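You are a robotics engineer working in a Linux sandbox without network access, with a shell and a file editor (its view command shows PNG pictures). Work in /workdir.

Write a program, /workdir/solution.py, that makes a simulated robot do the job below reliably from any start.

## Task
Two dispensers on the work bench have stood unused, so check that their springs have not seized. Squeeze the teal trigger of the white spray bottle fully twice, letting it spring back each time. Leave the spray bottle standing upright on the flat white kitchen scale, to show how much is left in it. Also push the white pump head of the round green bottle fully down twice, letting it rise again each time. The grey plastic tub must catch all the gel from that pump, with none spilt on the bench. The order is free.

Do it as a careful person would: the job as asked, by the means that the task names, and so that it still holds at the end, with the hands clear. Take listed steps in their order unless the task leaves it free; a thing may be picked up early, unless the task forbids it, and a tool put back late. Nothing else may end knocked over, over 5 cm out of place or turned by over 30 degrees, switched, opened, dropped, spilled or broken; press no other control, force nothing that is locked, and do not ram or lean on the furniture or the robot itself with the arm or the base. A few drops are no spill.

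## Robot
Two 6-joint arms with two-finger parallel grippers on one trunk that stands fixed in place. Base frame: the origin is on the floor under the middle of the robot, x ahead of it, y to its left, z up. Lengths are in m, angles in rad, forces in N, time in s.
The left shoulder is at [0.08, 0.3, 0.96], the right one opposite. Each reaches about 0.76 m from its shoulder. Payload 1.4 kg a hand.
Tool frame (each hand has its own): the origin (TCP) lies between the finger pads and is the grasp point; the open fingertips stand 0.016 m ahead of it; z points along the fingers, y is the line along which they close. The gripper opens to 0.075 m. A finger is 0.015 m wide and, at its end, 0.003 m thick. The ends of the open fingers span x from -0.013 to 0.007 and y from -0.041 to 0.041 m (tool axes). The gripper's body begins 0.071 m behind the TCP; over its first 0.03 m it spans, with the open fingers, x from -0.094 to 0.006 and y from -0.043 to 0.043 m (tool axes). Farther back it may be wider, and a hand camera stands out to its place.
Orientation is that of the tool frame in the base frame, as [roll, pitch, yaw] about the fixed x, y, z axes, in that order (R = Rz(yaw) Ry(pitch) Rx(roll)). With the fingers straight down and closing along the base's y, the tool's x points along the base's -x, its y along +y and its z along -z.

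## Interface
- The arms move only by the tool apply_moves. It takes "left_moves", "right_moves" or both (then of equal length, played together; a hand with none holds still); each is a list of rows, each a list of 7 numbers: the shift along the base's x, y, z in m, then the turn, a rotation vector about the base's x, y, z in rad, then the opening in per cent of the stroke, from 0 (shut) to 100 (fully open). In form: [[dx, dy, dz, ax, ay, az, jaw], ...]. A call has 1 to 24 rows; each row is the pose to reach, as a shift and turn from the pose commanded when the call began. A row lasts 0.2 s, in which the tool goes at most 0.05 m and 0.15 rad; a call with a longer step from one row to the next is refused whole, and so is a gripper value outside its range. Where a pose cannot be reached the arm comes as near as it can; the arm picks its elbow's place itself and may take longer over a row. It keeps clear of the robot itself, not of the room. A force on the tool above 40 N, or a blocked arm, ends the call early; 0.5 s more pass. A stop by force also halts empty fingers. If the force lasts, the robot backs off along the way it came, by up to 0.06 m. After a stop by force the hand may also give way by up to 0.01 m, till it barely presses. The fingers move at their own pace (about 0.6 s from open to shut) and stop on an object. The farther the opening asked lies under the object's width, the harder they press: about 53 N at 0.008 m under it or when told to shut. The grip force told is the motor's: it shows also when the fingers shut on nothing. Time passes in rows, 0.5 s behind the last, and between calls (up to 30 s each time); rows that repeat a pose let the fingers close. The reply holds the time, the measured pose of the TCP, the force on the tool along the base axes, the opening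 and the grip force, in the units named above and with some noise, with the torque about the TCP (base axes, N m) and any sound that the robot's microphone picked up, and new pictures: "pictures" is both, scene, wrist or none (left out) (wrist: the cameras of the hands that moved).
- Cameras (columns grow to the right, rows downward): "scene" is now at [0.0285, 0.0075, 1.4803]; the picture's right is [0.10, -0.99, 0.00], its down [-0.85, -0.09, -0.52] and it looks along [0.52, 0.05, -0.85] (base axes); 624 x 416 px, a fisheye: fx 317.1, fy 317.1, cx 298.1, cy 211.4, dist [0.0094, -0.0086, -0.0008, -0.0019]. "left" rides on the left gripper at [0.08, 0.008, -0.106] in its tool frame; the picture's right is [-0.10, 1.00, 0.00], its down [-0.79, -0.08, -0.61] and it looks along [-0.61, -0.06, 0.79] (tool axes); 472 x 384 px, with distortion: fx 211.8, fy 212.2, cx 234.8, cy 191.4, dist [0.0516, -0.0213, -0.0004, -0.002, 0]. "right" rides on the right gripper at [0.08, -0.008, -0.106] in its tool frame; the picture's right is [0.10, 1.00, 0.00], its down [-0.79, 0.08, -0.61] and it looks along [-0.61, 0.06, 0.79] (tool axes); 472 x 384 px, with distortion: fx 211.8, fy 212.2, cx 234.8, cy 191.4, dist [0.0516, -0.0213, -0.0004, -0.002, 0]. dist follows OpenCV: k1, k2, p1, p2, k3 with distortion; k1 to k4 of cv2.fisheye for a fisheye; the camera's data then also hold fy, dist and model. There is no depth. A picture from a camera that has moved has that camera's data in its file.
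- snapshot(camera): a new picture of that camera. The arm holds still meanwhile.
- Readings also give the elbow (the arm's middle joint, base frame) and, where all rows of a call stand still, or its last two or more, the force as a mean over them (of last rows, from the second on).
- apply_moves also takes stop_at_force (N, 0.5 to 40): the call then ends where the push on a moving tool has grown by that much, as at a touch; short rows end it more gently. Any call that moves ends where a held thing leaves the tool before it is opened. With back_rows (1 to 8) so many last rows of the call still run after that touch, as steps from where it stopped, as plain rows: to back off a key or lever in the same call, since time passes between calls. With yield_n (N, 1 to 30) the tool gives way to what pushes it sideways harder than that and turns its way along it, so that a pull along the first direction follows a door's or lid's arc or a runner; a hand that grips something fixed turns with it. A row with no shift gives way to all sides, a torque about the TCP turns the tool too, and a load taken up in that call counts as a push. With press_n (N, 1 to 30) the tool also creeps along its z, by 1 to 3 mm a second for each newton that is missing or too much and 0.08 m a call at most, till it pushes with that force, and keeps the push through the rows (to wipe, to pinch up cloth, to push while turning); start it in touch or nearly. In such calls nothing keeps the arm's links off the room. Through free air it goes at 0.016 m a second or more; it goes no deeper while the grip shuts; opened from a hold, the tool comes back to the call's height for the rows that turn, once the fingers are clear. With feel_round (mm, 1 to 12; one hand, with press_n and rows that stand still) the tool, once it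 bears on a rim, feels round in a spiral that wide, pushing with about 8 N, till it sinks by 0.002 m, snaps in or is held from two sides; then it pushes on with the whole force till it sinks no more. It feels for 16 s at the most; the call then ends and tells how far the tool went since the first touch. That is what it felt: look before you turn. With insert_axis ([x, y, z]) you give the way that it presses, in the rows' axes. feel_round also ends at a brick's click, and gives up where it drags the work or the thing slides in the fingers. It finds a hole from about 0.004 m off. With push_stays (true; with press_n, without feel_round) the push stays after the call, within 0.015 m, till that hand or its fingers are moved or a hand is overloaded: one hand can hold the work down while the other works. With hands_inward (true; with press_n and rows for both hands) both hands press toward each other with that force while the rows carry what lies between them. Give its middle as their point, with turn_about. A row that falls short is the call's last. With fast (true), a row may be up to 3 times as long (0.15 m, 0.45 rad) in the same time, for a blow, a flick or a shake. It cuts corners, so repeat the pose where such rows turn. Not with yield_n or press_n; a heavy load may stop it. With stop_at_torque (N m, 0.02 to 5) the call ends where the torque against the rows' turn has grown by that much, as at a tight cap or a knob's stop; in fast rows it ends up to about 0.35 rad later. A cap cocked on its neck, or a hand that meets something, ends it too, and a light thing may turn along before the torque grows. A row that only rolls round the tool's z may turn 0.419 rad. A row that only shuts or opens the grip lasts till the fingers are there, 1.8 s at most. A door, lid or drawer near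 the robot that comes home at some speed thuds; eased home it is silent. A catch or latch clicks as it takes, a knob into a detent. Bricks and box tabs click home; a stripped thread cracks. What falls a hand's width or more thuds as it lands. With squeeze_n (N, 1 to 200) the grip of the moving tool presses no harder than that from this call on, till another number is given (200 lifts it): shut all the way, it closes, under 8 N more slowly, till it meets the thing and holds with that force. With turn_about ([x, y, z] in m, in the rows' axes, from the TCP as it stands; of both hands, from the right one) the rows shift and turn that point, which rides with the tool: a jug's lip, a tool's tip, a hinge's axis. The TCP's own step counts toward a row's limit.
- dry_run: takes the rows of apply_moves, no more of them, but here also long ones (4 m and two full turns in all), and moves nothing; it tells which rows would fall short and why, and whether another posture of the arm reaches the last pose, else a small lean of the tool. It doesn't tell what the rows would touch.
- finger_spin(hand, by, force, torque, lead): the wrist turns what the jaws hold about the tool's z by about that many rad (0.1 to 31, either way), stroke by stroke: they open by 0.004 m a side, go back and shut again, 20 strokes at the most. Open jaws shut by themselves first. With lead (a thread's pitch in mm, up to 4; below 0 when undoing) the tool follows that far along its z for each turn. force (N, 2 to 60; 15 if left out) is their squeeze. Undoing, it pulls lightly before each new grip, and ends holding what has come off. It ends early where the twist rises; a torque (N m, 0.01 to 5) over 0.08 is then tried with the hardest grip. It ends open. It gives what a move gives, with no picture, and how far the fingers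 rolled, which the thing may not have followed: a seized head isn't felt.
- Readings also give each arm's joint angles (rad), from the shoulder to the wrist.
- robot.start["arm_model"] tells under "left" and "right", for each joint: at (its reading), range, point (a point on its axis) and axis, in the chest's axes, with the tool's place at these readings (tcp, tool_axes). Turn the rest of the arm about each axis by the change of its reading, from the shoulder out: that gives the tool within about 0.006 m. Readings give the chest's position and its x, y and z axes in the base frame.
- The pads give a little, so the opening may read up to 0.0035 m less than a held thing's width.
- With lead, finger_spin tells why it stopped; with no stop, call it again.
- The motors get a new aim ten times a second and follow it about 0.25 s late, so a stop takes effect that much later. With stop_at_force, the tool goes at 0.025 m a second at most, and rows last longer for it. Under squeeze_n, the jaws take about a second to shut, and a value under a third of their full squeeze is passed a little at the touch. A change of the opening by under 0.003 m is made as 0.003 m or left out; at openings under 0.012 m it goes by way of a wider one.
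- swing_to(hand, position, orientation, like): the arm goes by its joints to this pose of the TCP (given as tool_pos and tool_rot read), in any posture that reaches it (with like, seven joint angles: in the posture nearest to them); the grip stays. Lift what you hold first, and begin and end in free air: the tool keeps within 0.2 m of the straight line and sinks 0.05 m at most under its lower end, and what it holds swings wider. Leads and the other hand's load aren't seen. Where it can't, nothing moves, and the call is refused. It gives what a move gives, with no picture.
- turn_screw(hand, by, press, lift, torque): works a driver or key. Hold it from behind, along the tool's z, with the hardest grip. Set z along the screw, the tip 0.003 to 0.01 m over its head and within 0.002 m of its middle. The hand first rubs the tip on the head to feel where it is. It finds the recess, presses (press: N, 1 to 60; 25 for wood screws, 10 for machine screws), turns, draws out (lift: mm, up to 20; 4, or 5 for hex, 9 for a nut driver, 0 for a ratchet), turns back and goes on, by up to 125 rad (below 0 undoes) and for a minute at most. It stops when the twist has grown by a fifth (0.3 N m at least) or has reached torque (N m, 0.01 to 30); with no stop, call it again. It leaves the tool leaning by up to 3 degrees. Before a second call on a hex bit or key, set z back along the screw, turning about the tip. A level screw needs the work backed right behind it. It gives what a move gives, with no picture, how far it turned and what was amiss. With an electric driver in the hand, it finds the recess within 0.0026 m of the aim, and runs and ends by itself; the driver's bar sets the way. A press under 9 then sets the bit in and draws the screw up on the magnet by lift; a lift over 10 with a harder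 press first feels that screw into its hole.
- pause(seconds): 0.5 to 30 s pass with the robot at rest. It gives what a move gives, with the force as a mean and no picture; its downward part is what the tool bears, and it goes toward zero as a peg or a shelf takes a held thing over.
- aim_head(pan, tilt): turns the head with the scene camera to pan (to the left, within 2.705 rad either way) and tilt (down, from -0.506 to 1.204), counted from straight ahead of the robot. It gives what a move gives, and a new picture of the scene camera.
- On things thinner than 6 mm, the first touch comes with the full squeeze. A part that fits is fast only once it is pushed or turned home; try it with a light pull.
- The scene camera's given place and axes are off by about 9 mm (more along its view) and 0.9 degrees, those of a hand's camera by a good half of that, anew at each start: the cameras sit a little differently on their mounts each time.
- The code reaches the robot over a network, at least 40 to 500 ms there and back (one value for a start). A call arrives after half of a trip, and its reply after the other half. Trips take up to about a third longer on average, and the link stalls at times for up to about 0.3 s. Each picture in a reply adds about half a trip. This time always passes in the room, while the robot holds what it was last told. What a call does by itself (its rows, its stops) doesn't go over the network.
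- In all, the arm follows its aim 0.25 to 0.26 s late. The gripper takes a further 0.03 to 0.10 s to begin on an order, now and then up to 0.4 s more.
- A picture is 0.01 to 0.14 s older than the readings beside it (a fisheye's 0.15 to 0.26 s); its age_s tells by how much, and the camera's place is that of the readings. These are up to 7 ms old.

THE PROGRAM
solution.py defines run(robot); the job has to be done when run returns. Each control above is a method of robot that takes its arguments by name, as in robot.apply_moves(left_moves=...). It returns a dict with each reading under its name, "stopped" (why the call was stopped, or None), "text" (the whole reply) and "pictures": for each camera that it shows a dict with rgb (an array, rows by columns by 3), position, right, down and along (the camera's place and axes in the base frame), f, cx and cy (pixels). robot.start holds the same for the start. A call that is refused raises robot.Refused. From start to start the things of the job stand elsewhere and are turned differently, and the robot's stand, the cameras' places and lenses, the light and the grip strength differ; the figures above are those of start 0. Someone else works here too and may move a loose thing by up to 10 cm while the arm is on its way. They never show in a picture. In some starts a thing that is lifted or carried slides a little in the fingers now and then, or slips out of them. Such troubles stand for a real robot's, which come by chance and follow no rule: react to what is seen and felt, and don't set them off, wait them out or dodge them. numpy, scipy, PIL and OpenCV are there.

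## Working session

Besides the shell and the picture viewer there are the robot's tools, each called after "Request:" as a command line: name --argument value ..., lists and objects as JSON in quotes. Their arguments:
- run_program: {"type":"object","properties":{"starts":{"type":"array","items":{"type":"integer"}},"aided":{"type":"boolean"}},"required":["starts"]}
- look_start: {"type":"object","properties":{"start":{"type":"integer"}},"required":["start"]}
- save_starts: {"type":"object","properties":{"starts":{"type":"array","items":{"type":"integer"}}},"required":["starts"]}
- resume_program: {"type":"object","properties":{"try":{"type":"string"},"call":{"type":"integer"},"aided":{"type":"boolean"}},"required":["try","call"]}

Start 0 reads:
clock: 0.0
left_tool_pos: [0.3971, 0.3032, 0.8848]
left_tool_rot: [3.135, 0.0, 3.142]
left_ft_force: [-0.2, 0.2, -0.7]
left_torque: [0.0, -0.01, -0.02]
left_finger_gap: 0.0749
left_grasp_force: 0.1
left_joint angles: [-0.005, 0.466, 0.0, 1.628, 1.045, 1.578, -0.005]
left_elbow: [0.199, 0.301, 1.196]
right_tool_pos: [0.3067, -0.2979, 0.8843]
right_tool_rot: [3.135, 0.005, -3.135]
right_ft_force: [0.5, 0.1, 0.4]
right_torque: [0.03, -0.03, 0.01]
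right_finger_gap: 0.0749
right_grasp_force: 0.1
right_joint angles: [0.005, 0.138, 0.0, 2.066, 0.932, 1.564, -0.003]
right_elbow: [0.1159, -0.2999, 1.2207]
chest position: [-0.0, 0.0, 0.9599]
chest axes: [[1.0, 0.0, 0.0], [0.0, 1.0, 0.0], [0.0, 0.0, 1.0]]
head pan, tilt: [0.101, 1.023]
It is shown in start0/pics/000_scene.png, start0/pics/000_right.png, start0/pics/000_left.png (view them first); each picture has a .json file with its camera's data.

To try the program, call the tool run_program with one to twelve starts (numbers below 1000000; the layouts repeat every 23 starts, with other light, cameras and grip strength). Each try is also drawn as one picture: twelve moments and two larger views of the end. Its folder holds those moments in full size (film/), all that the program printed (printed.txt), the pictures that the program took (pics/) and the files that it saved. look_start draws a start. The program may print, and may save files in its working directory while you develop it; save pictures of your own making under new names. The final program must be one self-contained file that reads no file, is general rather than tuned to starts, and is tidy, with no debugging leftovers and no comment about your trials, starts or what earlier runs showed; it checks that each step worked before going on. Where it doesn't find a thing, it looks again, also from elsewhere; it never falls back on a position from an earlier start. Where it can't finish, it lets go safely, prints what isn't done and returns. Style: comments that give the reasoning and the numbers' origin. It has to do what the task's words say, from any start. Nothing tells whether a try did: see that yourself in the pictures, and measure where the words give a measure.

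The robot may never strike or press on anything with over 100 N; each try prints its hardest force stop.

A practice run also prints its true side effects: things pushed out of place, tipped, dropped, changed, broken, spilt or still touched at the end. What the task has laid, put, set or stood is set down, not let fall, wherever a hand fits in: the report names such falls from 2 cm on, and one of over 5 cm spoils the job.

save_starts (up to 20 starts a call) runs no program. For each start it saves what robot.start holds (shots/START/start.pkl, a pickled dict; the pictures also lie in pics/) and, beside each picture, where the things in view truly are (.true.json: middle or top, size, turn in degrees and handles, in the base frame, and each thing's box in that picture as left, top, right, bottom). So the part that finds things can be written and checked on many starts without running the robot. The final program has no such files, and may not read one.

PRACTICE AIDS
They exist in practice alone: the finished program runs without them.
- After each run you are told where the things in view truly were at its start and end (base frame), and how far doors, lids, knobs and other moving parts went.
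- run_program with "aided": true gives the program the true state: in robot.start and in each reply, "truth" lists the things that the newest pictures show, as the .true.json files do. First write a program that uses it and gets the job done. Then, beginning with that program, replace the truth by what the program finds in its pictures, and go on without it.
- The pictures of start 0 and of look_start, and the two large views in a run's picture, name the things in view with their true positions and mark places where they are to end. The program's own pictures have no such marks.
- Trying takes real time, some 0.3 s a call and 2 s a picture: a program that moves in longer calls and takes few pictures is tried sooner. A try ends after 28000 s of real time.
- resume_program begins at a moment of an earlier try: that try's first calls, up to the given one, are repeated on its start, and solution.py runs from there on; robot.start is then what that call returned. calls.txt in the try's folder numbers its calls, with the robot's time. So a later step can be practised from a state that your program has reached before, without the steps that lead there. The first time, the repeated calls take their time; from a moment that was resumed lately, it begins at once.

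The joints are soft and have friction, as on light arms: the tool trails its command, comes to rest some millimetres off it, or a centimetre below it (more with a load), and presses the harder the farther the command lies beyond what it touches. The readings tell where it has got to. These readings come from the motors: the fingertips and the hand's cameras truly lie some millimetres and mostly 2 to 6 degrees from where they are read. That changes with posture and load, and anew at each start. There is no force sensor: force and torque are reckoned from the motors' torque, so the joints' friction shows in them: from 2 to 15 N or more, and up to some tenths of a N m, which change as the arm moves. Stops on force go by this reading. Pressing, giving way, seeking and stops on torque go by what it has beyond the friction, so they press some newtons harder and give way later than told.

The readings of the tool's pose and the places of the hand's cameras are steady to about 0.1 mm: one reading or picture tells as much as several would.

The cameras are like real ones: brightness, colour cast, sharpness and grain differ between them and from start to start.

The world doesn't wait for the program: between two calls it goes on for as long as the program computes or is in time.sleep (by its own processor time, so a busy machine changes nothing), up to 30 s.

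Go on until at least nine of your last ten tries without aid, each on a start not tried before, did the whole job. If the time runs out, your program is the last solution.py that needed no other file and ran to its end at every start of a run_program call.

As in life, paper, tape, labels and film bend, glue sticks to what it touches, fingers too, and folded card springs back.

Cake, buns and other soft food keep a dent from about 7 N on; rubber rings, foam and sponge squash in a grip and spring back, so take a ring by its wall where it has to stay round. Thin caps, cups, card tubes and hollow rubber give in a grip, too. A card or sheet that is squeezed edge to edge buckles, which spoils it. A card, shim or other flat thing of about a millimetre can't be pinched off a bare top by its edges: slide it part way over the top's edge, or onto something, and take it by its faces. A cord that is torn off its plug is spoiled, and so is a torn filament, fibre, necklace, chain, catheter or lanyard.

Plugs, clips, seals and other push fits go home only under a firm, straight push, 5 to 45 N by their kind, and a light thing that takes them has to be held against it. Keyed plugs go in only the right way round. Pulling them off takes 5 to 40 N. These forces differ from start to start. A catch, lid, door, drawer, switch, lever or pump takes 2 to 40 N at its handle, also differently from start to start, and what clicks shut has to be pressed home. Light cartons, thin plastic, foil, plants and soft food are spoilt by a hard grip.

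```bash
cd /workdir; ls -laR . | head -50; cat start0/pics/*.json; nproc; free -g; python3 -V; pip list 2>/dev/null
```

```text
.:
total 16
drwxr-xr-x  4 agent agent 4096 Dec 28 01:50 .
drwxr-xr-x 22 root  root  4096 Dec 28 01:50 ..
drwxr-xr-x  2 agent agent 4096 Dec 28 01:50 pics
drwxr-xr-x  3 agent agent 4096 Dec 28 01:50 start0

./pics:
total 8
drwxr-xr-x 2 agent agent 4096 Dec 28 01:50 .
drwxr-xr-x 4 agent agent 4096 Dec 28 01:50 ..

./start0:
total 12
drwxr-xr-x 3 agent agent 4096 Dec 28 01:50 .
drwxr-xr-x 4 agent agent 4096 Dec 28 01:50 ..
drwxr-xr-x 2 agent agent 4096 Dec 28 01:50 pics

./start0/pics:
total 936
drwxr-xr-x 2 agent agent   4096 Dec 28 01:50 .
drwxr-xr-x 3 agent agent   4096 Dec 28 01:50 ..
-rw-r--r-- 1 agent agent    277 Jan  1  1970 000_left.json
-rw-r--r-- 1 agent agent 241511 Jan  1  1970 000_left.png
-rw-r--r-- 1 agent agent    278 Jan  1  1970 000_right.json
-rw-r--r-- 1 agent agent 253284 Jan  1  1970 000_right.png
-rw-r--r-- 1 agent agent    274 Jan  1  1970 000_scene.json
-rw-r--r-- 1 agent agent 441019 Jan  1  1970 000_scene.png
{"position": [0.3182, 0.3114, 0.9921], "right": [0.0982, 0.9952, 0.0071], "down": [0.7855, -0.0819, 0.6133], "along": [0.611, -0.0547, -0.7898], "f": 211.8, "cx": 234.8, "cy": 191.4, "fy": 212.2, "dist": [0.0516, -0.0213, -0.0004, -0.002, 0], "model": "radial", "age_s": 0.014}{"position": [0.2263, -0.3061, 0.9893], "right": [-0.1035, 0.9947, 0.0057], "down": [0.7827, 0.0779, 0.6175], "along": [0.6137, 0.0684, -0.7866], "f": 211.8, "cx": 234.8, "cy": 191.4, "fy": 212.2, "dist": [0.0516, -0.0213, -0.0004, -0.002, 0], "model": "radial", "age_s": 0.014}{"position": [0.0285, 0.0075, 1.4803], "right": [0.1007, -0.9949, 0.0], "down": [-0.849, -0.086, -0.5214], "along": [0.5188, 0.0525, -0.8533], "f": 317.1, "cx": 298.1, "cy":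 211.4, "fy": 317.1, "dist": [0.0094, -0.0086, -0.0008, -0.0019], "model": "fisheye", "age_s": 0.247}2
               total        used        free      shared  buff/cache   available
Mem:               3           0           3           0           0           3
Swap:              0           0           0
Python 3.13.15
```

View /workdir/start0/pics/000_scene.png

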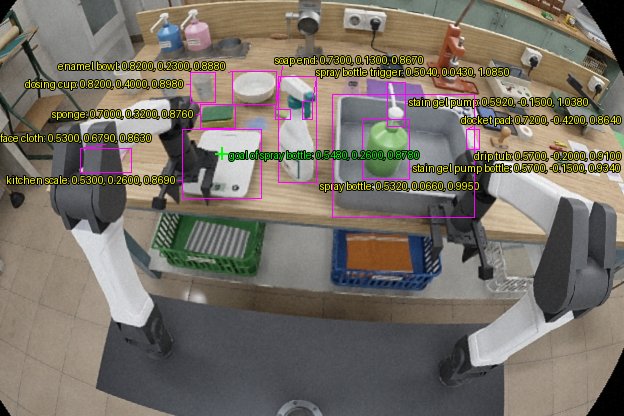

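View /workdir/start0/pics/000_right.png

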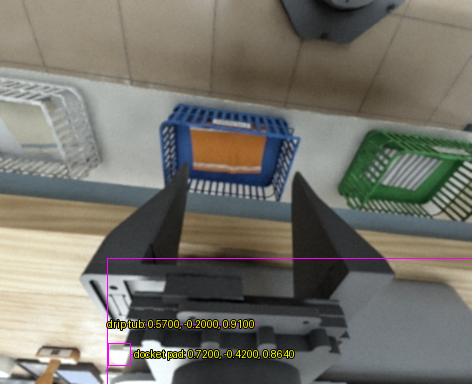

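View /workdir/start0/pics/000_left.png

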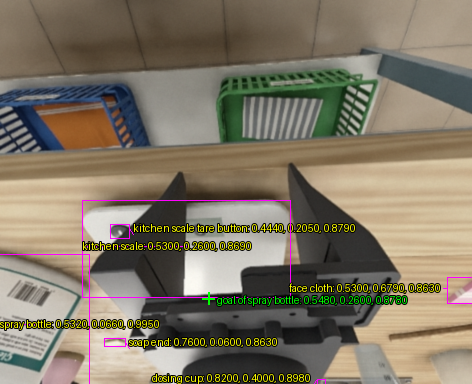

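Request:
save_starts --starts '[0,1,2,3,4,5,6,7,8,9,10,11,12]'

```text
shots/0: start.pkl, pics/000_scene.true.json, pics/000_right.true.json, pics/000_left.true.json
shots/1: start.pkl, pics/000_scene.true.json, pics/000_right.true.json, pics/000_left.true.json
shots/2: start.pkl, pics/000_scene.true.json, pics/000_right.true.json, pics/000_left.true.json
shots/3: start.pkl, pics/000_scene.true.json, pics/000_right.true.json, pics/000_left.true.json
shots/4: start.pkl, pics/000_scene.true.json, pics/000_right.true.json, pics/000_left.true.json
shots/5: start.pkl, pics/000_scene.true.json, pics/000_right.true.json, pics/000_left.true.json
shots/6: start.pkl, pics/000_scene.true.json, pics/000_right.true.json, pics/000_left.true.json
shots/7: start.pkl, pics/000_scene.true.json, pics/000_right.true.json, pics/000_left.true.json
shots/8: start.pkl, pics/000_scene.true.json, pics/000_right.true.json, pics/000_left.true.json
shots/9: start.pkl, pics/000_scene.true.json, pics/000_right.true.json, pics/000_left.true.json
shots/10: start.pkl, pics/000_scene.true.json, pics/000_right.true.json, pics/000_left.true.json
shots/11: start.pkl, pics/000_scene.true.json, pics/000_right.true.json, pics/000_left.true.json
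shots/12: start.pkl, pics/000_scene.true.json, pics/000_right.true.json, pics/000_left.true.json
```

```bash
cd /workdir; python3 -c "
import numpy, scipy, cv2, PIL; print(numpy.__version__, scipy.__version__, cv2.__version__, PIL.__version__)"; python3 -c "import matplotlib" ; python3 -c "import torch"; python3 -c "import sklearn"; which gcc g++ cc; ls /workdir
```

```text
2.3.5 1.16.1 4.12.0 12.3.0
pics
shots
start0Traceback (most recent call last):
  File "<string>", line 1, in <module>
    import matplotlib
ModuleNotFoundError: No module named 'matplotlib'
Traceback (most recent call last):
  File "<string>", line 1, in <module>
    import torch
ModuleNotFoundError: No module named 'torch'
Traceback (most recent call last):
  File "<string>", line 1, in <module>
    import sklearn
ModuleNotFoundError: No module named 'sklearn'
which: no gcc in (/usr/local/sbin:/usr/local/bin:/usr/sbin:/usr/bin:/sbin:/bin)
which: no g++ in (/usr/local/sbin:/usr/local/bin:/usr/sbin:/usr/bin:/sbin:/bin)
which: no cc in (/usr/local/sbin:/usr/local/bin:/usr/sbin:/usr/bin:/sbin:/bin)
```

```bash
cd /workdir; cat shots/0/pics/000_scene.true.json; echo; ls shots/0/pics; python3 -c "
import pickle
d=pickle.load(open('shots/0/start.pkl','rb'))
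for k,v in d.items():
    if k=='pictures':
        for c,p in v.items(): print(c,{a:(b if a!='rgb' else b.shape) for a,b in p.items()})
    else: print(k,v)
"
```

```text
{"time_s": 0.0, "things": [{"name": "spray bottle trigger", "centre": [0.504, 0.043, 1.085], "handles": [[0.498, 0.039, 1.08]], "moves": "turns", "axis": [0.63, -0.77, 0.0], "pivot": [0.507, 0.046, 1.108], "now": -0.0, "shut_open": [0.0, 20.0], "box": [302, 101, 312, 119]}, {"name": "spray bottle", "centre": [0.532, 0.066, 0.995], "size": [0.111, 0.058, 0.27], "yaw": 39.0, "tilt": 0, "foot_top_z": [0.86, 1.13], "box": [278, 76, 316, 182]}, {"name": "kitchen scale pan", "top": [0.548, 0.26, 0.878], "size": [0.146, 0.14], "yaw": -90.0}, {"name": "stain gel pump", "centre": [0.592, -0.15, 1.038], "handles": [[0.57, -0.15, 1.049]], "moves": "slides", "axis": [0.0, 0.0, -1.0], "now": -0.0, "shut_open": [0.0, 0.013], "box": [387, 82, 405, 126]}, {"name": "kitchen scale tare button", "centre": [0.444, 0.205, 0.879], "handles": [[0.444, 0.205, 0.881]], "moves": "slides", "axis": [0.0, 0.0, -1.0], "now": -0.0, "shut_open": [0.0, 0.002]}, {"name": "kitchen scale", "centre": [0.53, 0.26, 0.869], "size": [0.17, 0.22, 0.018], "yaw": -90.0, "tilt": 0, "foot_top_z": [0.86, 0.878], "box": [182, 129, 261, 198]}, {"name": "drip tub", "centre": [0.57, -0.2, 0.91], "size": [0.34, 0.3, 0.1], "yaw": 90.0, "tilt": 0, "foot_top_z": [0.86, 0.96], "box": [332, 94, 474, 217]}, {"name": "sponge", "centre": [0.7, 0.32, 0.876], "corners": [[0.663, 0.359, 0.863], [0.678, 0.271, 0.863], [0.737, 0.281, 0.863], [0.722, 0.369, 0.877]], "top_z": 0.892, "box": [200, 104, 235, 128]}, {"name": "stain gel pump bottle", "centre": [0.57, -0.15, 0.934], "size": [0.094, 0.094, 0.141], "yaw": 90.0, "tilt": 0, "foot_top_z": [0.864, 1.005], "box":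 [362, 119, 409, 179]}, {"name": "soap end", "centre": [0.73, 0.13, 0.867], "size": [0.043, 0.025, 0.014], "yaw": 60.0, "tilt": 0, "foot_top_z": [0.86, 0.874], "box": [275, 109, 290, 119]}, {"name": "face cloth", "centre": [0.53, 0.679, 0.863], "corners": [[0.422, 0.59, 0.864], [0.621, 0.572, 0.863], [0.638, 0.768, 0.863], [0.442, 0.783, 0.863]], "top_z": 0.864, "own_corners": [[0.621, 0.572, 0.863], [0.638, 0.768, 0.863], [0.442, 0.783, 0.863], [0.422, 0.59, 0.864]], "lies_open": 1.0, "box": [80, 148, 131, 172]}, {"name": "enamel bowl", "centre": [0.82, 0.23, 0.888], "size": [0.132, 0.132, 0.056], "yaw": 90.0, "tilt": 0, "foot_top_z": [0.86, 0.916], "box": [232, 71, 276, 104]}, {"name": "docket pad", "centre": [0.72, -0.42, 0.864], "size": [0.1, 0.075, 0.009], "yaw": -90.0, "tilt": 0, "foot_top_z": [0.86, 0.869], "box": [466, 129, 479, 149]}, {"name": "dosing cup", "centre": [0.82, 0.4, 0.898], "size": [0.066, 0.063, 0.075], "yaw": -90.0, "tilt": 0, "foot_top_z": [0.86, 0.935], "box": [190, 72, 215, 102]}, {"name": "soap end", "centre": [0.76, 0.06, 0.863], "size": [0.034, 0.02, 0.006], "yaw": 110.0, "tilt": 0, "foot_top_z": [0.86, 0.866]}]}
000_left.json
000_left.png
000_left.true.json
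000_right.json
000_right.png
000_right.true.json
000_scene.json
000_scene.png
000_scene.true.json
stopped None
text clock: 0.0
left_tool_pos: [0.3971, 0.3032, 0.8848]
left_tool_rot: [3.135, 0.0, 3.142]
left_ft_force: [-0.2, 0.2, -0.7]
left_torque: [0.0, -0.01, -0.02]
left_finger_gap: 0.0749
left_grasp_force: 0.1
left_joint angles: [-0.005, 0.466, 0.0, 1.628, 1.045, 1.578, -0.005]
left_elbow: [0.199, 0.301, 1.196]
right_tool_pos: [0.3067, -0.2979, 0.8843]
right_tool_rot: [3.135, 0.005, -3.135]
right_ft_force: [0.5, 0.1, 0.4]
right_torque: [0.03, -0.03, 0.01]
right_finger_gap: 0.0749
right_grasp_force: 0.1
right_joint angles: [0.005, 0.138, 0.0, 2.066, 0.932, 1.564, -0.003]
right_elbow: [0.1159, -0.2999, 1.2207]
chest position: [-0.0, 0.0, 0.9599]
chest axes: [[1.0, 0.0, 0.0], [0.0, 1.0, 0.0], [0.0, 0.0, 1.0]]
head pan, tilt: [0.101, 1.023]
clock 0.0
left_tool_pos [0.3971, 0.3032, 0.8848]
left_tool_rot [3.135, 0.0, 3.142]
left_ft_force [-0.2, 0.2, -0.7]
left_torque [0.0, -0.01, -0.02]
left_finger_gap 0.0749
left_grasp_force 0.1
left_joint angles [-0.005, 0.466, 0.0, 1.628, 1.045, 1.578, -0.005]
left_elbow [0.199, 0.301, 1.196]
right_tool_pos [0.3067, -0.2979, 0.8843]
right_tool_rot [3.135, 0.005, -3.135]
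right_ft_force [0.5, 0.1, 0.4]
right_torque [0.03, -0.03, 0.01]
right_finger_gap 0.0749
right_grasp_force 0.1
right_joint angles [0.005, 0.138, 0.0, 2.066, 0.932, 1.564, -0.003]
right_elbow [0.1159, -0.2999, 1.2207]
chest position [-0.0, 0.0, 0.9599]
chest axes [[1.0, 0.0, 0.0], [0.0, 1.0, 0.0], [0.0, 0.0, 1.0]]
head pan, tilt [0.101, 1.023]
scene {'position': array([0.0285, 0.0075, 1.4803]), 'right': array([ 0.1007, -0.9949,  0.    ]), 'down': array([-0.849 , -0.086 , -0.5214]), 'along': array([ 0.5188,  0.0525, -0.8533]), 'f': 317.1, 'cx': 298.1, 'cy': 211.4, 'fy': 317.1, 'dist': array([ 0.0094, -0.0086, -0.0008, -0.0019]), 'model': 'fisheye', 'age_s': 0.247, 'rgb': (416, 624, 3)}
right {'position': array([ 0.2263, -0.3061,  0.9893]), 'right': array([-0.1035,  0.9947,  0.0057]), 'down': array([0.7827, 0.0779, 0.6175]), 'along': array([ 0.6137,  0.0684, -0.7866]), 'f': 211.8, 'cx': 234.8, 'cy': 191.4, 'fy': 212.2, 'dist': array([ 0.0516, -0.0213, -0.0004, -0.002 ,  0.    ]), 'model': 'radial', 'age_s': 0.014, 'rgb': (384, 472, 3)}
left {'position': array([0.3182, 0.3114, 0.9921]), 'right': array([0.0982, 0.9952, 0.0071]), 'down': array([ 0.7855, -0.0819,  0.6133]), 'along': array([ 0.611 , -0.0547, -0.7898]), 'f': 211.8, 'cx': 234.8, 'cy': 191.4, 'fy': 212.2, 'dist': array([ 0.0516, -0.0213, -0.0004, -0.002 ,  0.    ]), 'model': 'radial', 'age_s': 0.014, 'rgb': (384, 472, 3)}
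arm_model {'left': {'at': [-0.00524, 0.46618, 0.0, 1.62839, 1.04632, 1.57743, -0.00471], 'range': [[-2.58309, 3.01942], [-1.53589, 2.05949], [0.0, 0.0], [0.03491, 3.05433], [-1.53589, 1.53589], [0.03491, 3.10669], [-2.05949, 2.05949]], 'point': [[0.06, 0.3, -0.0409], [0.08, 0.3001, 0.0], [0.08, 0.3001, 0.0], [0.1986, 0.3007, 0.2358], [0.4408, 0.302, 0.1653], [0.4804, 0.3022, 0.0913], [0.4409, 0.3022, 0.056]], 'axis': [[0.0, 0.0, -1.0], [-0.0053, 1.0, 0.0], [0.0, 0.0, 0.0], [-0.0053, 1.0, 0.0], [-0.0053, 1.0, 0.0], [1.0, 0.0053, 0.0007], [-0.0007, -0.0066, 1.0]], 'slides': [False, False, False, False, False, False, False], 'tcp': [0.397, 0.3031, -0.0751], 'tool_axes': [[-1.0, -0.0005, -0.0007], [-0.0005, 1.0, 0.0066], [0.0007, 0.0066, -1.0]]}, 'right': {'at': [0.00471, 0.13823, 0.0, 2.0663, 0.93201, 1.56451, -0.00297], 'range': [[-2.58309, 3.01942], [-1.53589, 2.05949], [0.0, 0.0], [0.03491, 3.05433], [-1.53589, 1.53589], [0.03491, 3.10669], [-2.05949, 2.05949]], 'point': [[0.06, -0.3, -0.0409], [0.08, -0.2999, 0.0], [0.08, -0.2999, 0.0], [0.1164, -0.2997, 0.2615], [0.3493, -0.2986, 0.1647], [0.3892, -0.2985, 0.0909], [0.3499, -0.2984, 0.0554]], 'axis': [[0.0, 0.0, 1.0], [-0.0047, 1.0, 0.0], [0.0, 0.0, 0.0], [-0.0047, 1.0, 0.0], [-0.0047, 1.0, 0.0], [-1.0, -0.0047, -0.0051], [0.0051, 0.0064, -1.0]], 'slides': [False, False, False, False, False, False, False], 'tcp': [0.3066, -0.2979, -0.0758], 'tool_axes': [[-1.0, -0.0075, -0.0051], [-0.0076, 1.0, 0.0063], [0.0051, 0.0064, -1.0]]}}
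```

```bash
cd /workdir; mkdir -p tmp; python3 -c "
from PIL import Image
for n,ss in enumerate([(0,1,2,3,4,5),(6,7,8,9,10,11)]):
    W=Image.new('RGB',(624*2,416*3))
    for i,s in enumerate(ss):
        W.paste(Image.open(f'shots/{s}/pics/000_scene.png'),((i%2)*624,(i//2)*416))
    W.save(f'tmp/m{n}.png')
"
```

```text
(no output)
```

View /workdir/tmp/m0.png

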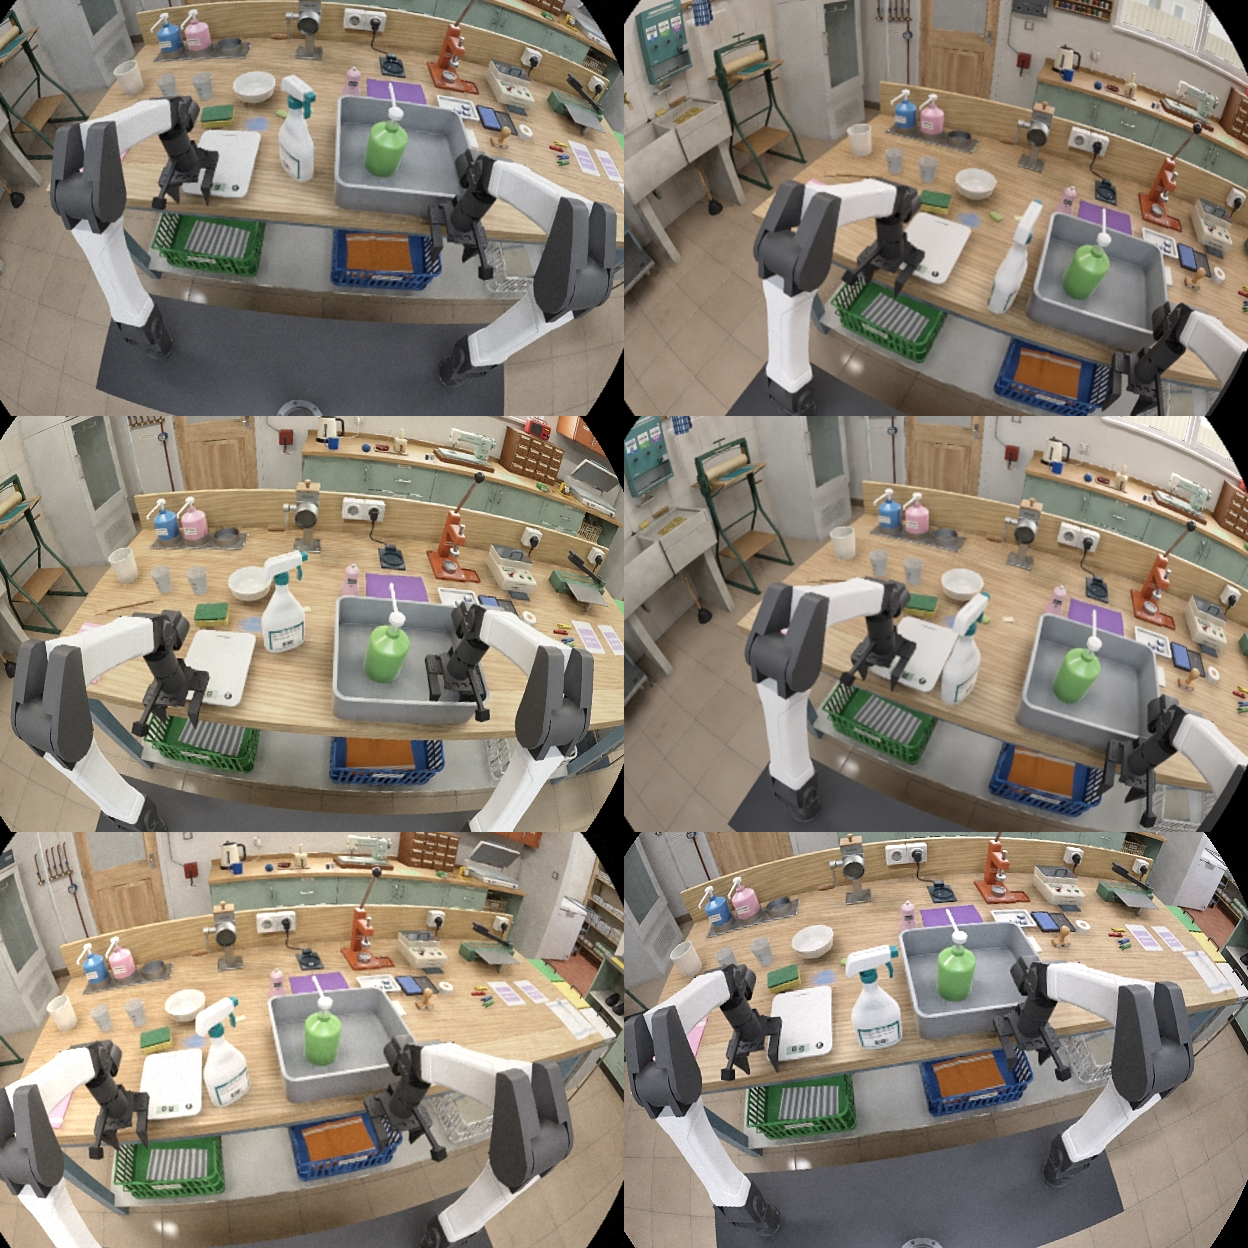

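View /workdir/tmp/m1.png

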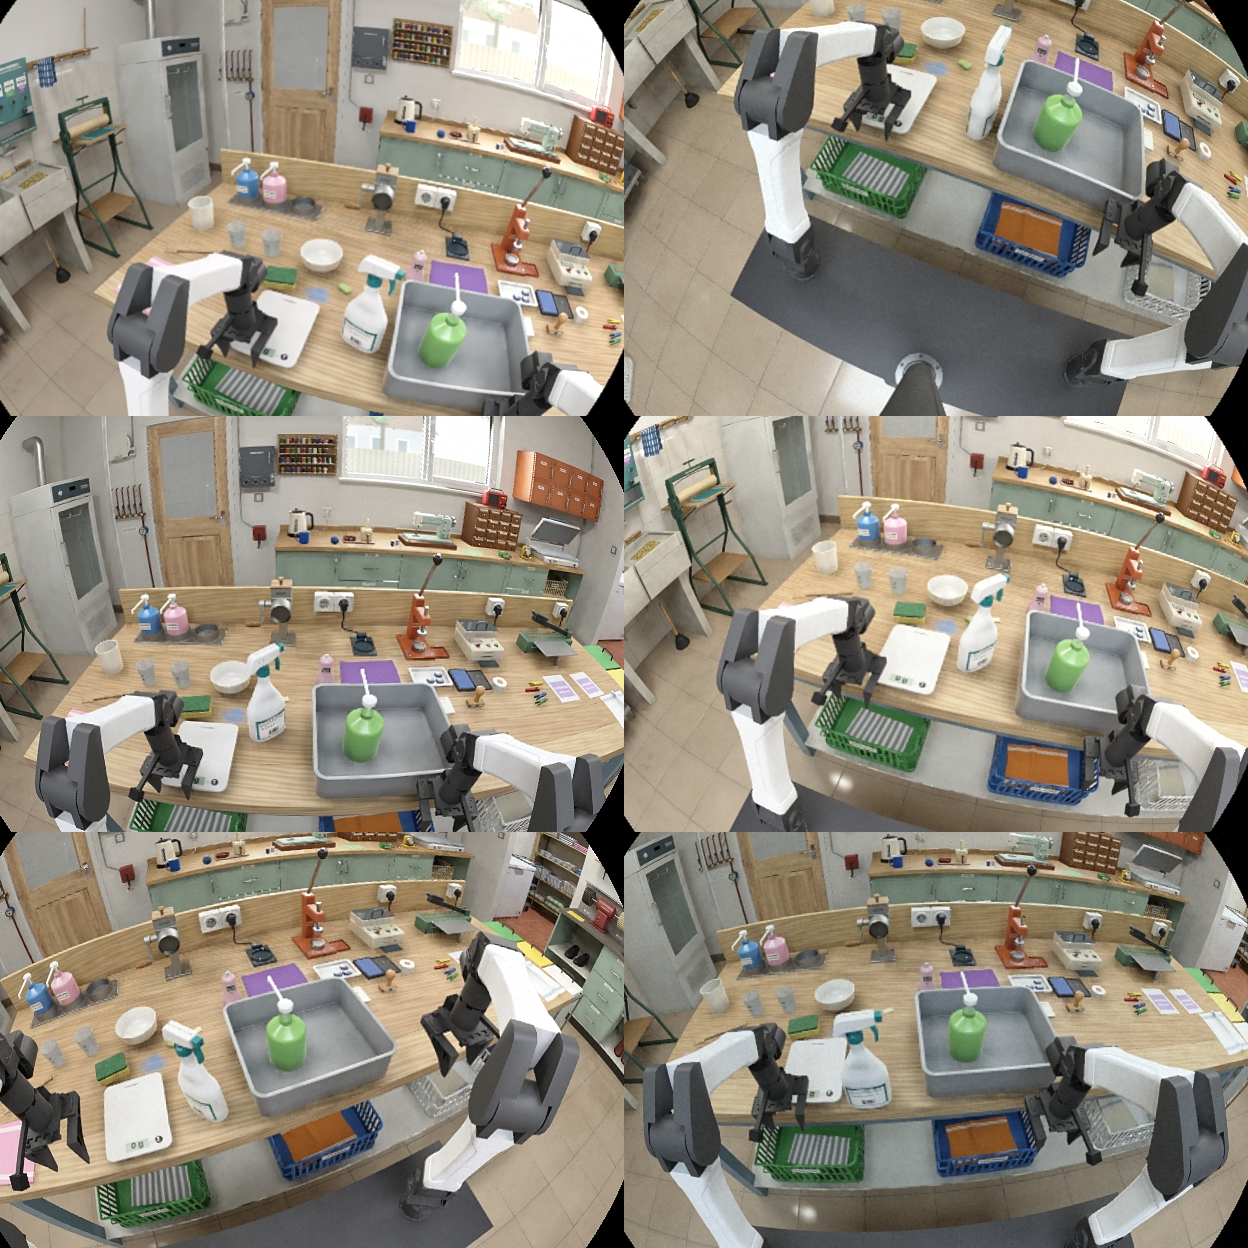

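```bash
cd /workdir; python3 -c "
import json,pickle
for s in range(13):
    t=json.load(open(f'shots/{s}/pics/000_scene.true.json'))['things']
    d=pickle.load(open(f'shots/{s}/start.pkl','rb'))
    print('==',s,d['head pan, tilt'],d['left_tool_pos'],d['left_tool_rot'],d['right_tool_pos'],d['right_tool_rot'],d['chest position'], d['pictures']['scene']['f'], d['pictures']['left']['f'],d['pictures']['right']['f'])
    for x in t:
        if any(k in x['name'] for k in ('spray','pump','tub','pan')) :
            print('  ',{k:v for k,v in x.items() if k not in('box','moves','now','tilt')})
"
```

```text
== 0 [0.101, 1.023] [0.3971, 0.3032, 0.8848] [3.135, 0.0, 3.142] [0.3067, -0.2979, 0.8843] [3.135, 0.005, -3.135] [-0.0, 0.0, 0.9599] 317.1 211.8 211.8
   {'name': 'spray bottle trigger', 'centre': [0.504, 0.043, 1.085], 'handles': [[0.498, 0.039, 1.08]], 'axis': [0.63, -0.77, 0.0], 'pivot': [0.507, 0.046, 1.108], 'shut_open': [0.0, 20.0]}
   {'name': 'spray bottle', 'centre': [0.532, 0.066, 0.995], 'size': [0.111, 0.058, 0.27], 'yaw': 39.0, 'foot_top_z': [0.86, 1.13]}
   {'name': 'kitchen scale pan', 'top': [0.548, 0.26, 0.878], 'size': [0.146, 0.14], 'yaw': -90.0}
   {'name': 'stain gel pump', 'centre': [0.592, -0.15, 1.038], 'handles': [[0.57, -0.15, 1.049]], 'axis': [0.0, 0.0, -1.0], 'shut_open': [0.0, 0.013]}
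   {'name': 'drip tub', 'centre': [0.57, -0.2, 0.91], 'size': [0.34, 0.3, 0.1], 'yaw': 90.0, 'foot_top_z': [0.86, 0.96]}
   {'name': 'stain gel pump bottle', 'centre': [0.57, -0.15, 0.934], 'size': [0.094, 0.094, 0.141], 'yaw': 90.0, 'foot_top_z': [0.864, 1.005]}
== 1 [0.457, 0.724] [0.398, 0.3001, 0.8849] [3.133, 0.006, 3.133] [0.3068, -0.3008, 0.8848] [3.133, 0.011, 3.14] [-0.0001, 0.0002, 0.96] 317.1 211.8 211.8
   {'name': 'spray bottle', 'centre': [0.511, 0.033, 0.995], 'size': [0.111, 0.058, 0.27], 'yaw': 171.0, 'foot_top_z': [0.86, 1.13]}
   {'name': 'kitchen scale pan', 'top': [0.598, 0.26, 0.878], 'size': [0.146, 0.14], 'yaw': -90.0}
   {'name': 'stain gel pump', 'centre': [0.642, -0.15, 1.038], 'handles': [[0.62, -0.15, 1.049]], 'axis': [0.0, 0.0, -1.0], 'shut_open': [0.0, 0.013]}
   {'name': 'drip tub', 'centre': [0.62, -0.2, 0.91], 'size': [0.34, 0.3, 0.1], 'yaw': 90.0, 'foot_top_z': [0.86, 0.96]}
   {'name': 'stain gel pump bottle', 'centre': [0.62, -0.15, 0.934], 'size': [0.094, 0.094, 0.141], 'yaw': 90.0, 'foot_top_z': [0.864, 1.005]}
== 2 [0.113, 0.81] [0.3072, 0.3, 0.8903] [3.135, 0.009, 3.131] [0.4032, -0.2989, 0.8892] [3.138, 0.023, -3.135] [-0.0001, -0.0, 0.9601] 317.1 211.8 211.8
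   {'name': 'spray bottle trigger', 'centre': [0.6, 0.067, 1.085], 'handles': [[0.603, 0.061, 1.08]], 'axis': [0.88, 0.48, 0.0], 'pivot': [0.598, 0.07, 1.108], 'shut_open': [0.0, 20.0]}
   {'name': 'spray bottle', 'centre': [0.582, 0.099, 0.995], 'size': [0.111, 0.058, 0.27], 'yaw': 119.0, 'foot_top_z': [0.86, 1.13]}
   {'name': 'kitchen scale pan', 'top': [0.498, 0.26, 0.878], 'size': [0.146, 0.14], 'yaw': -90.0}
   {'name': 'stain gel pump', 'centre': [0.542, -0.15, 1.038], 'handles': [[0.52, -0.15, 1.049]], 'axis': [0.0, 0.0, -1.0], 'shut_open': [0.0, 0.013]}
   {'name': 'drip tub', 'centre': [0.52, -0.2, 0.91], 'size': [0.34, 0.3, 0.1], 'yaw': 90.0, 'foot_top_z': [0.86, 0.96]}
   {'name': 'stain gel pump bottle', 'centre': [0.52, -0.15, 0.934], 'size': [0.094, 0.094, 0.141], 'yaw': 90.0, 'foot_top_z': [0.864, 1.005]}
== 3 [0.407, 0.787] [0.3964, 0.3005, 0.8855] [-3.136, -0.002, -3.142] [0.3063, -0.3002, 0.8848] [3.134, 0.005, -3.14] [0.0002, 0.0001, 0.96] 317.1 211.8 211.8
   {'name': 'spray bottle', 'centre': [0.47, 0.119, 0.995], 'size': [0.111, 0.058, 0.27], 'yaw': 163.0, 'foot_top_z': [0.86, 1.13]}
   {'name': 'kitchen scale pan', 'top': [0.548, 0.26, 0.878], 'size': [0.146, 0.14], 'yaw': -90.0}
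   {'name': 'stain gel pump', 'centre': [0.592, -0.15, 1.038], 'handles': [[0.57, -0.15, 1.049]], 'axis': [0.0, 0.0, -1.0], 'shut_open': [0.0, 0.013]}
   {'name': 'drip tub', 'centre': [0.57, -0.2, 0.91], 'size': [0.34, 0.3, 0.1], 'yaw': 90.0, 'foot_top_z': [0.86, 0.96]}
   {'name': 'stain gel pump bottle', 'centre': [0.57, -0.15, 0.934], 'size': [0.094, 0.094, 0.141], 'yaw': 90.0, 'foot_top_z': [0.864, 1.005]}
== 4 [-0.204, 0.784] [0.3985, 0.2971, 0.8851] [-3.135, 0.007, 3.131] [0.3056, -0.2979, 0.8845] [3.136, 0.0, -3.131] [-0.0001, 0.0001, 0.96] 317.1 211.8 211.8
   {'name': 'spray bottle trigger', 'centre': [0.552, 0.019, 1.085], 'handles': [[0.556, 0.013, 1.08]], 'axis': [0.84, 0.54, 0.0], 'pivot': [0.55, 0.023, 1.108], 'shut_open': [0.0, 20.0]}
   {'name': 'spray bottle', 'centre': [0.532, 0.05, 0.995], 'size': [0.111, 0.058, 0.27], 'yaw': 123.0, 'foot_top_z': [0.86, 1.13]}
   {'name': 'kitchen scale pan', 'top': [0.598, 0.21, 0.878], 'size': [0.146, 0.14], 'yaw': -90.0}
   {'name': 'stain gel pump', 'centre': [0.642, -0.2, 1.038], 'handles': [[0.62, -0.2, 1.049]], 'axis': [0.0, 0.0, -1.0], 'shut_open': [0.0, 0.013]}
   {'name': 'drip tub', 'centre': [0.62, -0.25, 0.91], 'size': [0.34, 0.3, 0.1], 'yaw': 90.0, 'foot_top_z': [0.86, 0.96]}
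   {'name': 'stain gel pump bottle', 'centre': [0.62, -0.2, 0.934], 'size': [0.094, 0.094, 0.141], 'yaw': 90.0, 'foot_top_z': [0.864, 1.005]}
== 5 [-0.175, 1.007] [0.4005, 0.3006, 0.8861] [-3.135, 0.016, 3.141] [0.3054, -0.3022, 0.8843] [-3.135, 0.0, -3.14] [0.0, 0.0001, 0.9601] 317.1 211.8 211.8
   {'name': 'spray bottle trigger', 'centre': [0.451, -0.029, 1.085], 'handles': [[0.452, -0.036, 1.08]], 'axis': [1.0, 0.08, 0.0], 'pivot': [0.451, -0.025, 1.108], 'shut_open': [0.0, 20.0]}
   {'name': 'spray bottle', 'centre': [0.448, 0.008, 0.995], 'size': [0.111, 0.058, 0.27], 'yaw': 95.0, 'foot_top_z': [0.86, 1.13]}
   {'name': 'kitchen scale pan', 'top': [0.548, 0.21, 0.878], 'size': [0.146, 0.14], 'yaw': -90.0}
   {'name': 'stain gel pump', 'centre': [0.592, -0.2, 1.038], 'handles': [[0.57, -0.2, 1.049]], 'axis': [0.0, 0.0, -1.0], 'shut_open': [0.0, 0.013]}
   {'name': 'drip tub', 'centre': [0.57, -0.25, 0.91], 'size': [0.34, 0.3, 0.1], 'yaw': 90.0, 'foot_top_z': [0.86, 0.96]}
   {'name': 'stain gel pump bottle', 'centre': [0.57, -0.2, 0.934], 'size': [0.094, 0.094, 0.141], 'yaw': 90.0, 'foot_top_z': [0.864, 1.005]}
== 6 [0.36, 0.555] [0.3978, 0.2997, 0.885] [-3.135, 0.003, 3.138] [0.3066, -0.3008, 0.8844] [-3.138, 0.005, -3.136] [-0.0, -0.0, 0.9599] 317.1 211.8 211.8
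   {'name': 'spray bottle trigger', 'centre': [0.55, 0.01, 1.085], 'handles': [[0.548, 0.004, 1.08]], 'axis': [0.93, -0.36, 0.0], 'pivot': [0.552, 0.014, 1.108], 'shut_open': [0.0, 20.0]}
   {'name': 'spray bottle', 'centre': [0.563, 0.045, 0.995], 'size': [0.111, 0.058, 0.27], 'yaw': 69.0, 'foot_top_z': [0.86, 1.13]}
   {'name': 'kitchen scale pan', 'top': [0.548, 0.26, 0.878], 'size': [0.146, 0.14], 'yaw': -90.0}
   {'name': 'stain gel pump', 'centre': [0.592, -0.15, 1.038], 'handles': [[0.57, -0.15, 1.049]], 'axis': [0.0, 0.0, -1.0], 'shut_open': [0.0, 0.013]}
   {'name': 'drip tub', 'centre': [0.57, -0.2, 0.91], 'size': [0.34, 0.3, 0.1], 'yaw': 90.0, 'foot_top_z': [0.86, 0.96]}
   {'name': 'stain gel pump bottle', 'centre': [0.57, -0.15, 0.934], 'size': [0.094, 0.094, 0.141], 'yaw': 90.0, 'foot_top_z': [0.864, 1.005]}
== 7 [0.386, 1.157] [0.3976, 0.302, 0.885] [3.135, 0.003, 3.138] [0.3049, -0.2991, 0.8842] [3.135, -0.002, -3.138] [0.0001, -0.0, 0.9597] 317.1 211.8 211.8
   {'name': 'spray bottle', 'centre': [0.533, 0.075, 0.995], 'size': [0.111, 0.058, 0.27], 'yaw': 175.0, 'foot_top_z': [0.86, 1.13]}
   {'name': 'stain gel pump', 'centre': [0.592, -0.1, 1.038], 'handles': [[0.57, -0.1, 1.049]], 'axis': [0.0, 0.0, -1.0], 'shut_open': [0.0, 0.013]}
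   {'name': 'drip tub', 'centre': [0.57, -0.15, 0.91], 'size': [0.34, 0.3, 0.1], 'yaw': 90.0, 'foot_top_z': [0.86, 0.96]}
   {'name': 'stain gel pump bottle', 'centre': [0.57, -0.1, 0.934], 'size': [0.094, 0.094, 0.141], 'yaw': 90.0, 'foot_top_z': [0.864, 1.005]}
== 8 [0.01, 0.524] [0.3975, 0.2988, 0.8854] [3.138, 0.004, 3.131] [0.306, -0.3002, 0.8846] [3.133, 0.002, -3.14] [-0.0002, -0.0001, 0.96] 317.1 211.8 211.8
   {'name': 'spray bottle', 'centre': [0.634, 0.093, 0.995], 'size': [0.111, 0.058, 0.27], 'yaw': 130.0, 'foot_top_z': [0.86, 1.13]}
   {'name': 'kitchen scale pan', 'top': [0.548, 0.26, 0.878], 'size': [0.146, 0.14], 'yaw': -90.0}
   {'name': 'stain gel pump', 'centre': [0.592, -0.15, 1.038], 'handles': [[0.57, -0.15, 1.049]], 'axis': [0.0, 0.0, -1.0], 'shut_open': [0.0, 0.013]}
   {'name': 'drip tub', 'centre': [0.57, -0.2, 0.91], 'size': [0.34, 0.3, 0.1], 'yaw': 90.0, 'foot_top_z': [0.86, 0.96]}
   {'name': 'stain gel pump bottle', 'centre': [0.57, -0.15, 0.934], 'size': [0.094, 0.094, 0.141], 'yaw': 90.0, 'foot_top_z': [0.864, 1.005]}
== 9 [0.293, 0.728] [0.3964, 0.3014, 0.8852] [3.14, 0.0, 3.14] [0.3065, -0.2983, 0.8845] [3.136, 0.005, -3.135] [0.0, 0.0, 0.96] 317.1 211.8 211.8
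   {'name': 'spray bottle trigger', 'centre': [0.649, 0.017, 1.085], 'handles': [[0.654, 0.013, 1.08]], 'axis': [0.68, 0.73, 0.0], 'pivot': [0.646, 0.02, 1.108], 'shut_open': [0.0, 20.0]}
   {'name': 'spray bottle', 'centre': [0.622, 0.042, 0.995], 'size': [0.111, 0.058, 0.27], 'yaw': 137.0, 'foot_top_z': [0.86, 1.13]}
   {'name': 'kitchen scale pan', 'top': [0.598, 0.21, 0.878], 'size': [0.146, 0.14], 'yaw': -90.0}
   {'name': 'stain gel pump', 'centre': [0.642, -0.2, 1.038], 'handles': [[0.62, -0.2, 1.049]], 'axis': [0.0, 0.0, -1.0], 'shut_open': [0.0, 0.013]}
   {'name': 'drip tub', 'centre': [0.62, -0.25, 0.91], 'size': [0.34, 0.3, 0.1], 'yaw': 90.0, 'foot_top_z': [0.86, 0.96]}
   {'name': 'stain gel pump bottle', 'centre': [0.62, -0.2, 0.934], 'size': [0.094, 0.094, 0.141], 'yaw': 90.0, 'foot_top_z': [0.864, 1.005]}
== 10 [-0.384, 0.826] [0.3062, 0.2978, 1.033] [-3.133, 0.003, 3.133] [0.2381, -0.4612, 1.0342] [3.14, 0.007, 3.138] [-0.0002, -0.0001, 0.9599] 317.1 211.8 211.8
   {'name': 'spray bottle trigger', 'centre': [0.416, 0.002, 1.085], 'handles': [[0.411, -0.002, 1.08]], 'axis': [0.61, -0.79, 0.0], 'pivot': [0.419, 0.004, 1.108], 'shut_open': [0.0, 20.0]}
   {'name': 'spray bottle', 'centre': [0.445, 0.024, 0.995], 'size': [0.111, 0.058, 0.27], 'yaw': 38.0, 'foot_top_z': [0.86, 1.13]}
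   {'name': 'kitchen scale pan', 'top': [0.498, 0.21, 0.878], 'size': [0.146, 0.14], 'yaw': -90.0}
   {'name': 'stain gel pump', 'centre': [0.542, -0.2, 1.038], 'handles': [[0.52, -0.2, 1.049]], 'axis': [0.0, 0.0, -1.0], 'shut_open': [0.0, 0.013]}
   {'name': 'drip tub', 'centre': [0.52, -0.25, 0.91], 'size': [0.34, 0.3, 0.1], 'yaw': 90.0, 'foot_top_z': [0.86, 0.96]}
   {'name': 'stain gel pump bottle', 'centre': [0.52, -0.2, 0.934], 'size': [0.094, 0.094, 0.141], 'yaw': 90.0, 'foot_top_z': [0.864, 1.005]}
== 11 [-0.063, 0.796] [0.3974, 0.3002, 0.885] [3.137, 0.002, 3.134] [0.3028, -0.3004, 0.8843] [3.136, -0.012, 3.141] [0.0, 0.0, 0.9599] 317.1 211.8 211.8
   {'name': 'spray bottle trigger', 'centre': [0.485, 0.066, 1.085], 'handles': [[0.485, 0.059, 1.08]], 'axis': [1.0, 0.04, 0.0], 'pivot': [0.484, 0.07, 1.108], 'shut_open': [0.0, 20.0]}
   {'name': 'spray bottle', 'centre': [0.483, 0.103, 0.995], 'size': [0.111, 0.058, 0.27], 'yaw': 92.0, 'foot_top_z': [0.86, 1.13]}
   {'name': 'kitchen scale pan', 'top': [0.598, 0.26, 0.878], 'size': [0.146, 0.14], 'yaw': -90.0}
   {'name': 'stain gel pump', 'centre': [0.642, -0.15, 1.038], 'handles': [[0.62, -0.15, 1.049]], 'axis': [0.0, 0.0, -1.0], 'shut_open': [0.0, 0.013]}
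   {'name': 'drip tub', 'centre': [0.62, -0.2, 0.91], 'size': [0.34, 0.3, 0.1], 'yaw': 90.0, 'foot_top_z': [0.86, 0.96]}
   {'name': 'stain gel pump bottle', 'centre': [0.62, -0.15, 0.934], 'size': [0.094, 0.094, 0.141], 'yaw': 90.0, 'foot_top_z': [0.864, 1.005]}
== 12 [0.239, 0.658] [0.3942, 0.2996, 0.8917] [3.135, -0.012, 3.131] [0.3067, -0.2995, 0.8851] [3.135, 0.007, -3.14] [0.0001, -0.0, 0.9601] 317.1 211.8 211.8
   {'name': 'spray bottle trigger', 'centre': [0.447, 0.091, 1.085], 'handles': [[0.442, 0.096, 1.08]], 'axis': [-0.68, -0.74, 0.0], 'pivot': [0.45, 0.089, 1.108], 'shut_open': [0.0, 20.0]}
   {'name': 'spray bottle', 'centre': [0.474, 0.067, 0.995], 'size': [0.111, 0.058, 0.27], 'yaw': -42.0, 'foot_top_z': [0.86, 1.13]}
   {'name': 'kitchen scale pan', 'top': [0.548, 0.26, 0.878], 'size': [0.146, 0.14], 'yaw': -90.0}
   {'name': 'stain gel pump', 'centre': [0.592, -0.15, 1.038], 'handles': [[0.57, -0.15, 1.049]], 'axis': [0.0, 0.0, -1.0], 'shut_open': [0.0, 0.013]}
   {'name': 'drip tub', 'centre': [0.57, -0.2, 0.91], 'size': [0.34, 0.3, 0.1], 'yaw': 90.0, 'foot_top_z': [0.86, 0.96]}
   {'name': 'stain gel pump bottle', 'centre': [0.57, -0.15, 0.934], 'size': [0.094, 0.094, 0.141], 'yaw': 90.0, 'foot_top_z': [0.864, 1.005]}
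```

```bash
cd /workdir; python3 -c "
from PIL import Image
import json
W=Image.new('RGB',(4*330,2*560))
for i,s in enumerate([0,2,4,5,6,9,10,11]):
    t=[x for x in json.load(open(f'shots/{s}/pics/000_scene.true.json'))['things'] if x['name']=='spray bottle'][0]['box']
    cx,cy=(t[0]+t[2])//2,(t[1]+t[3])//2
    W.paste(Image.open(f'shots/{s}/pics/000_scene.png').crop((cx-37,cy-62,cx+37,cy+62)).resize((330,560),Image.BICUBIC),((i%4)*330,(i//4)*560))
W.save('tmp/m0.png')
"
```

```text
(no output)
```

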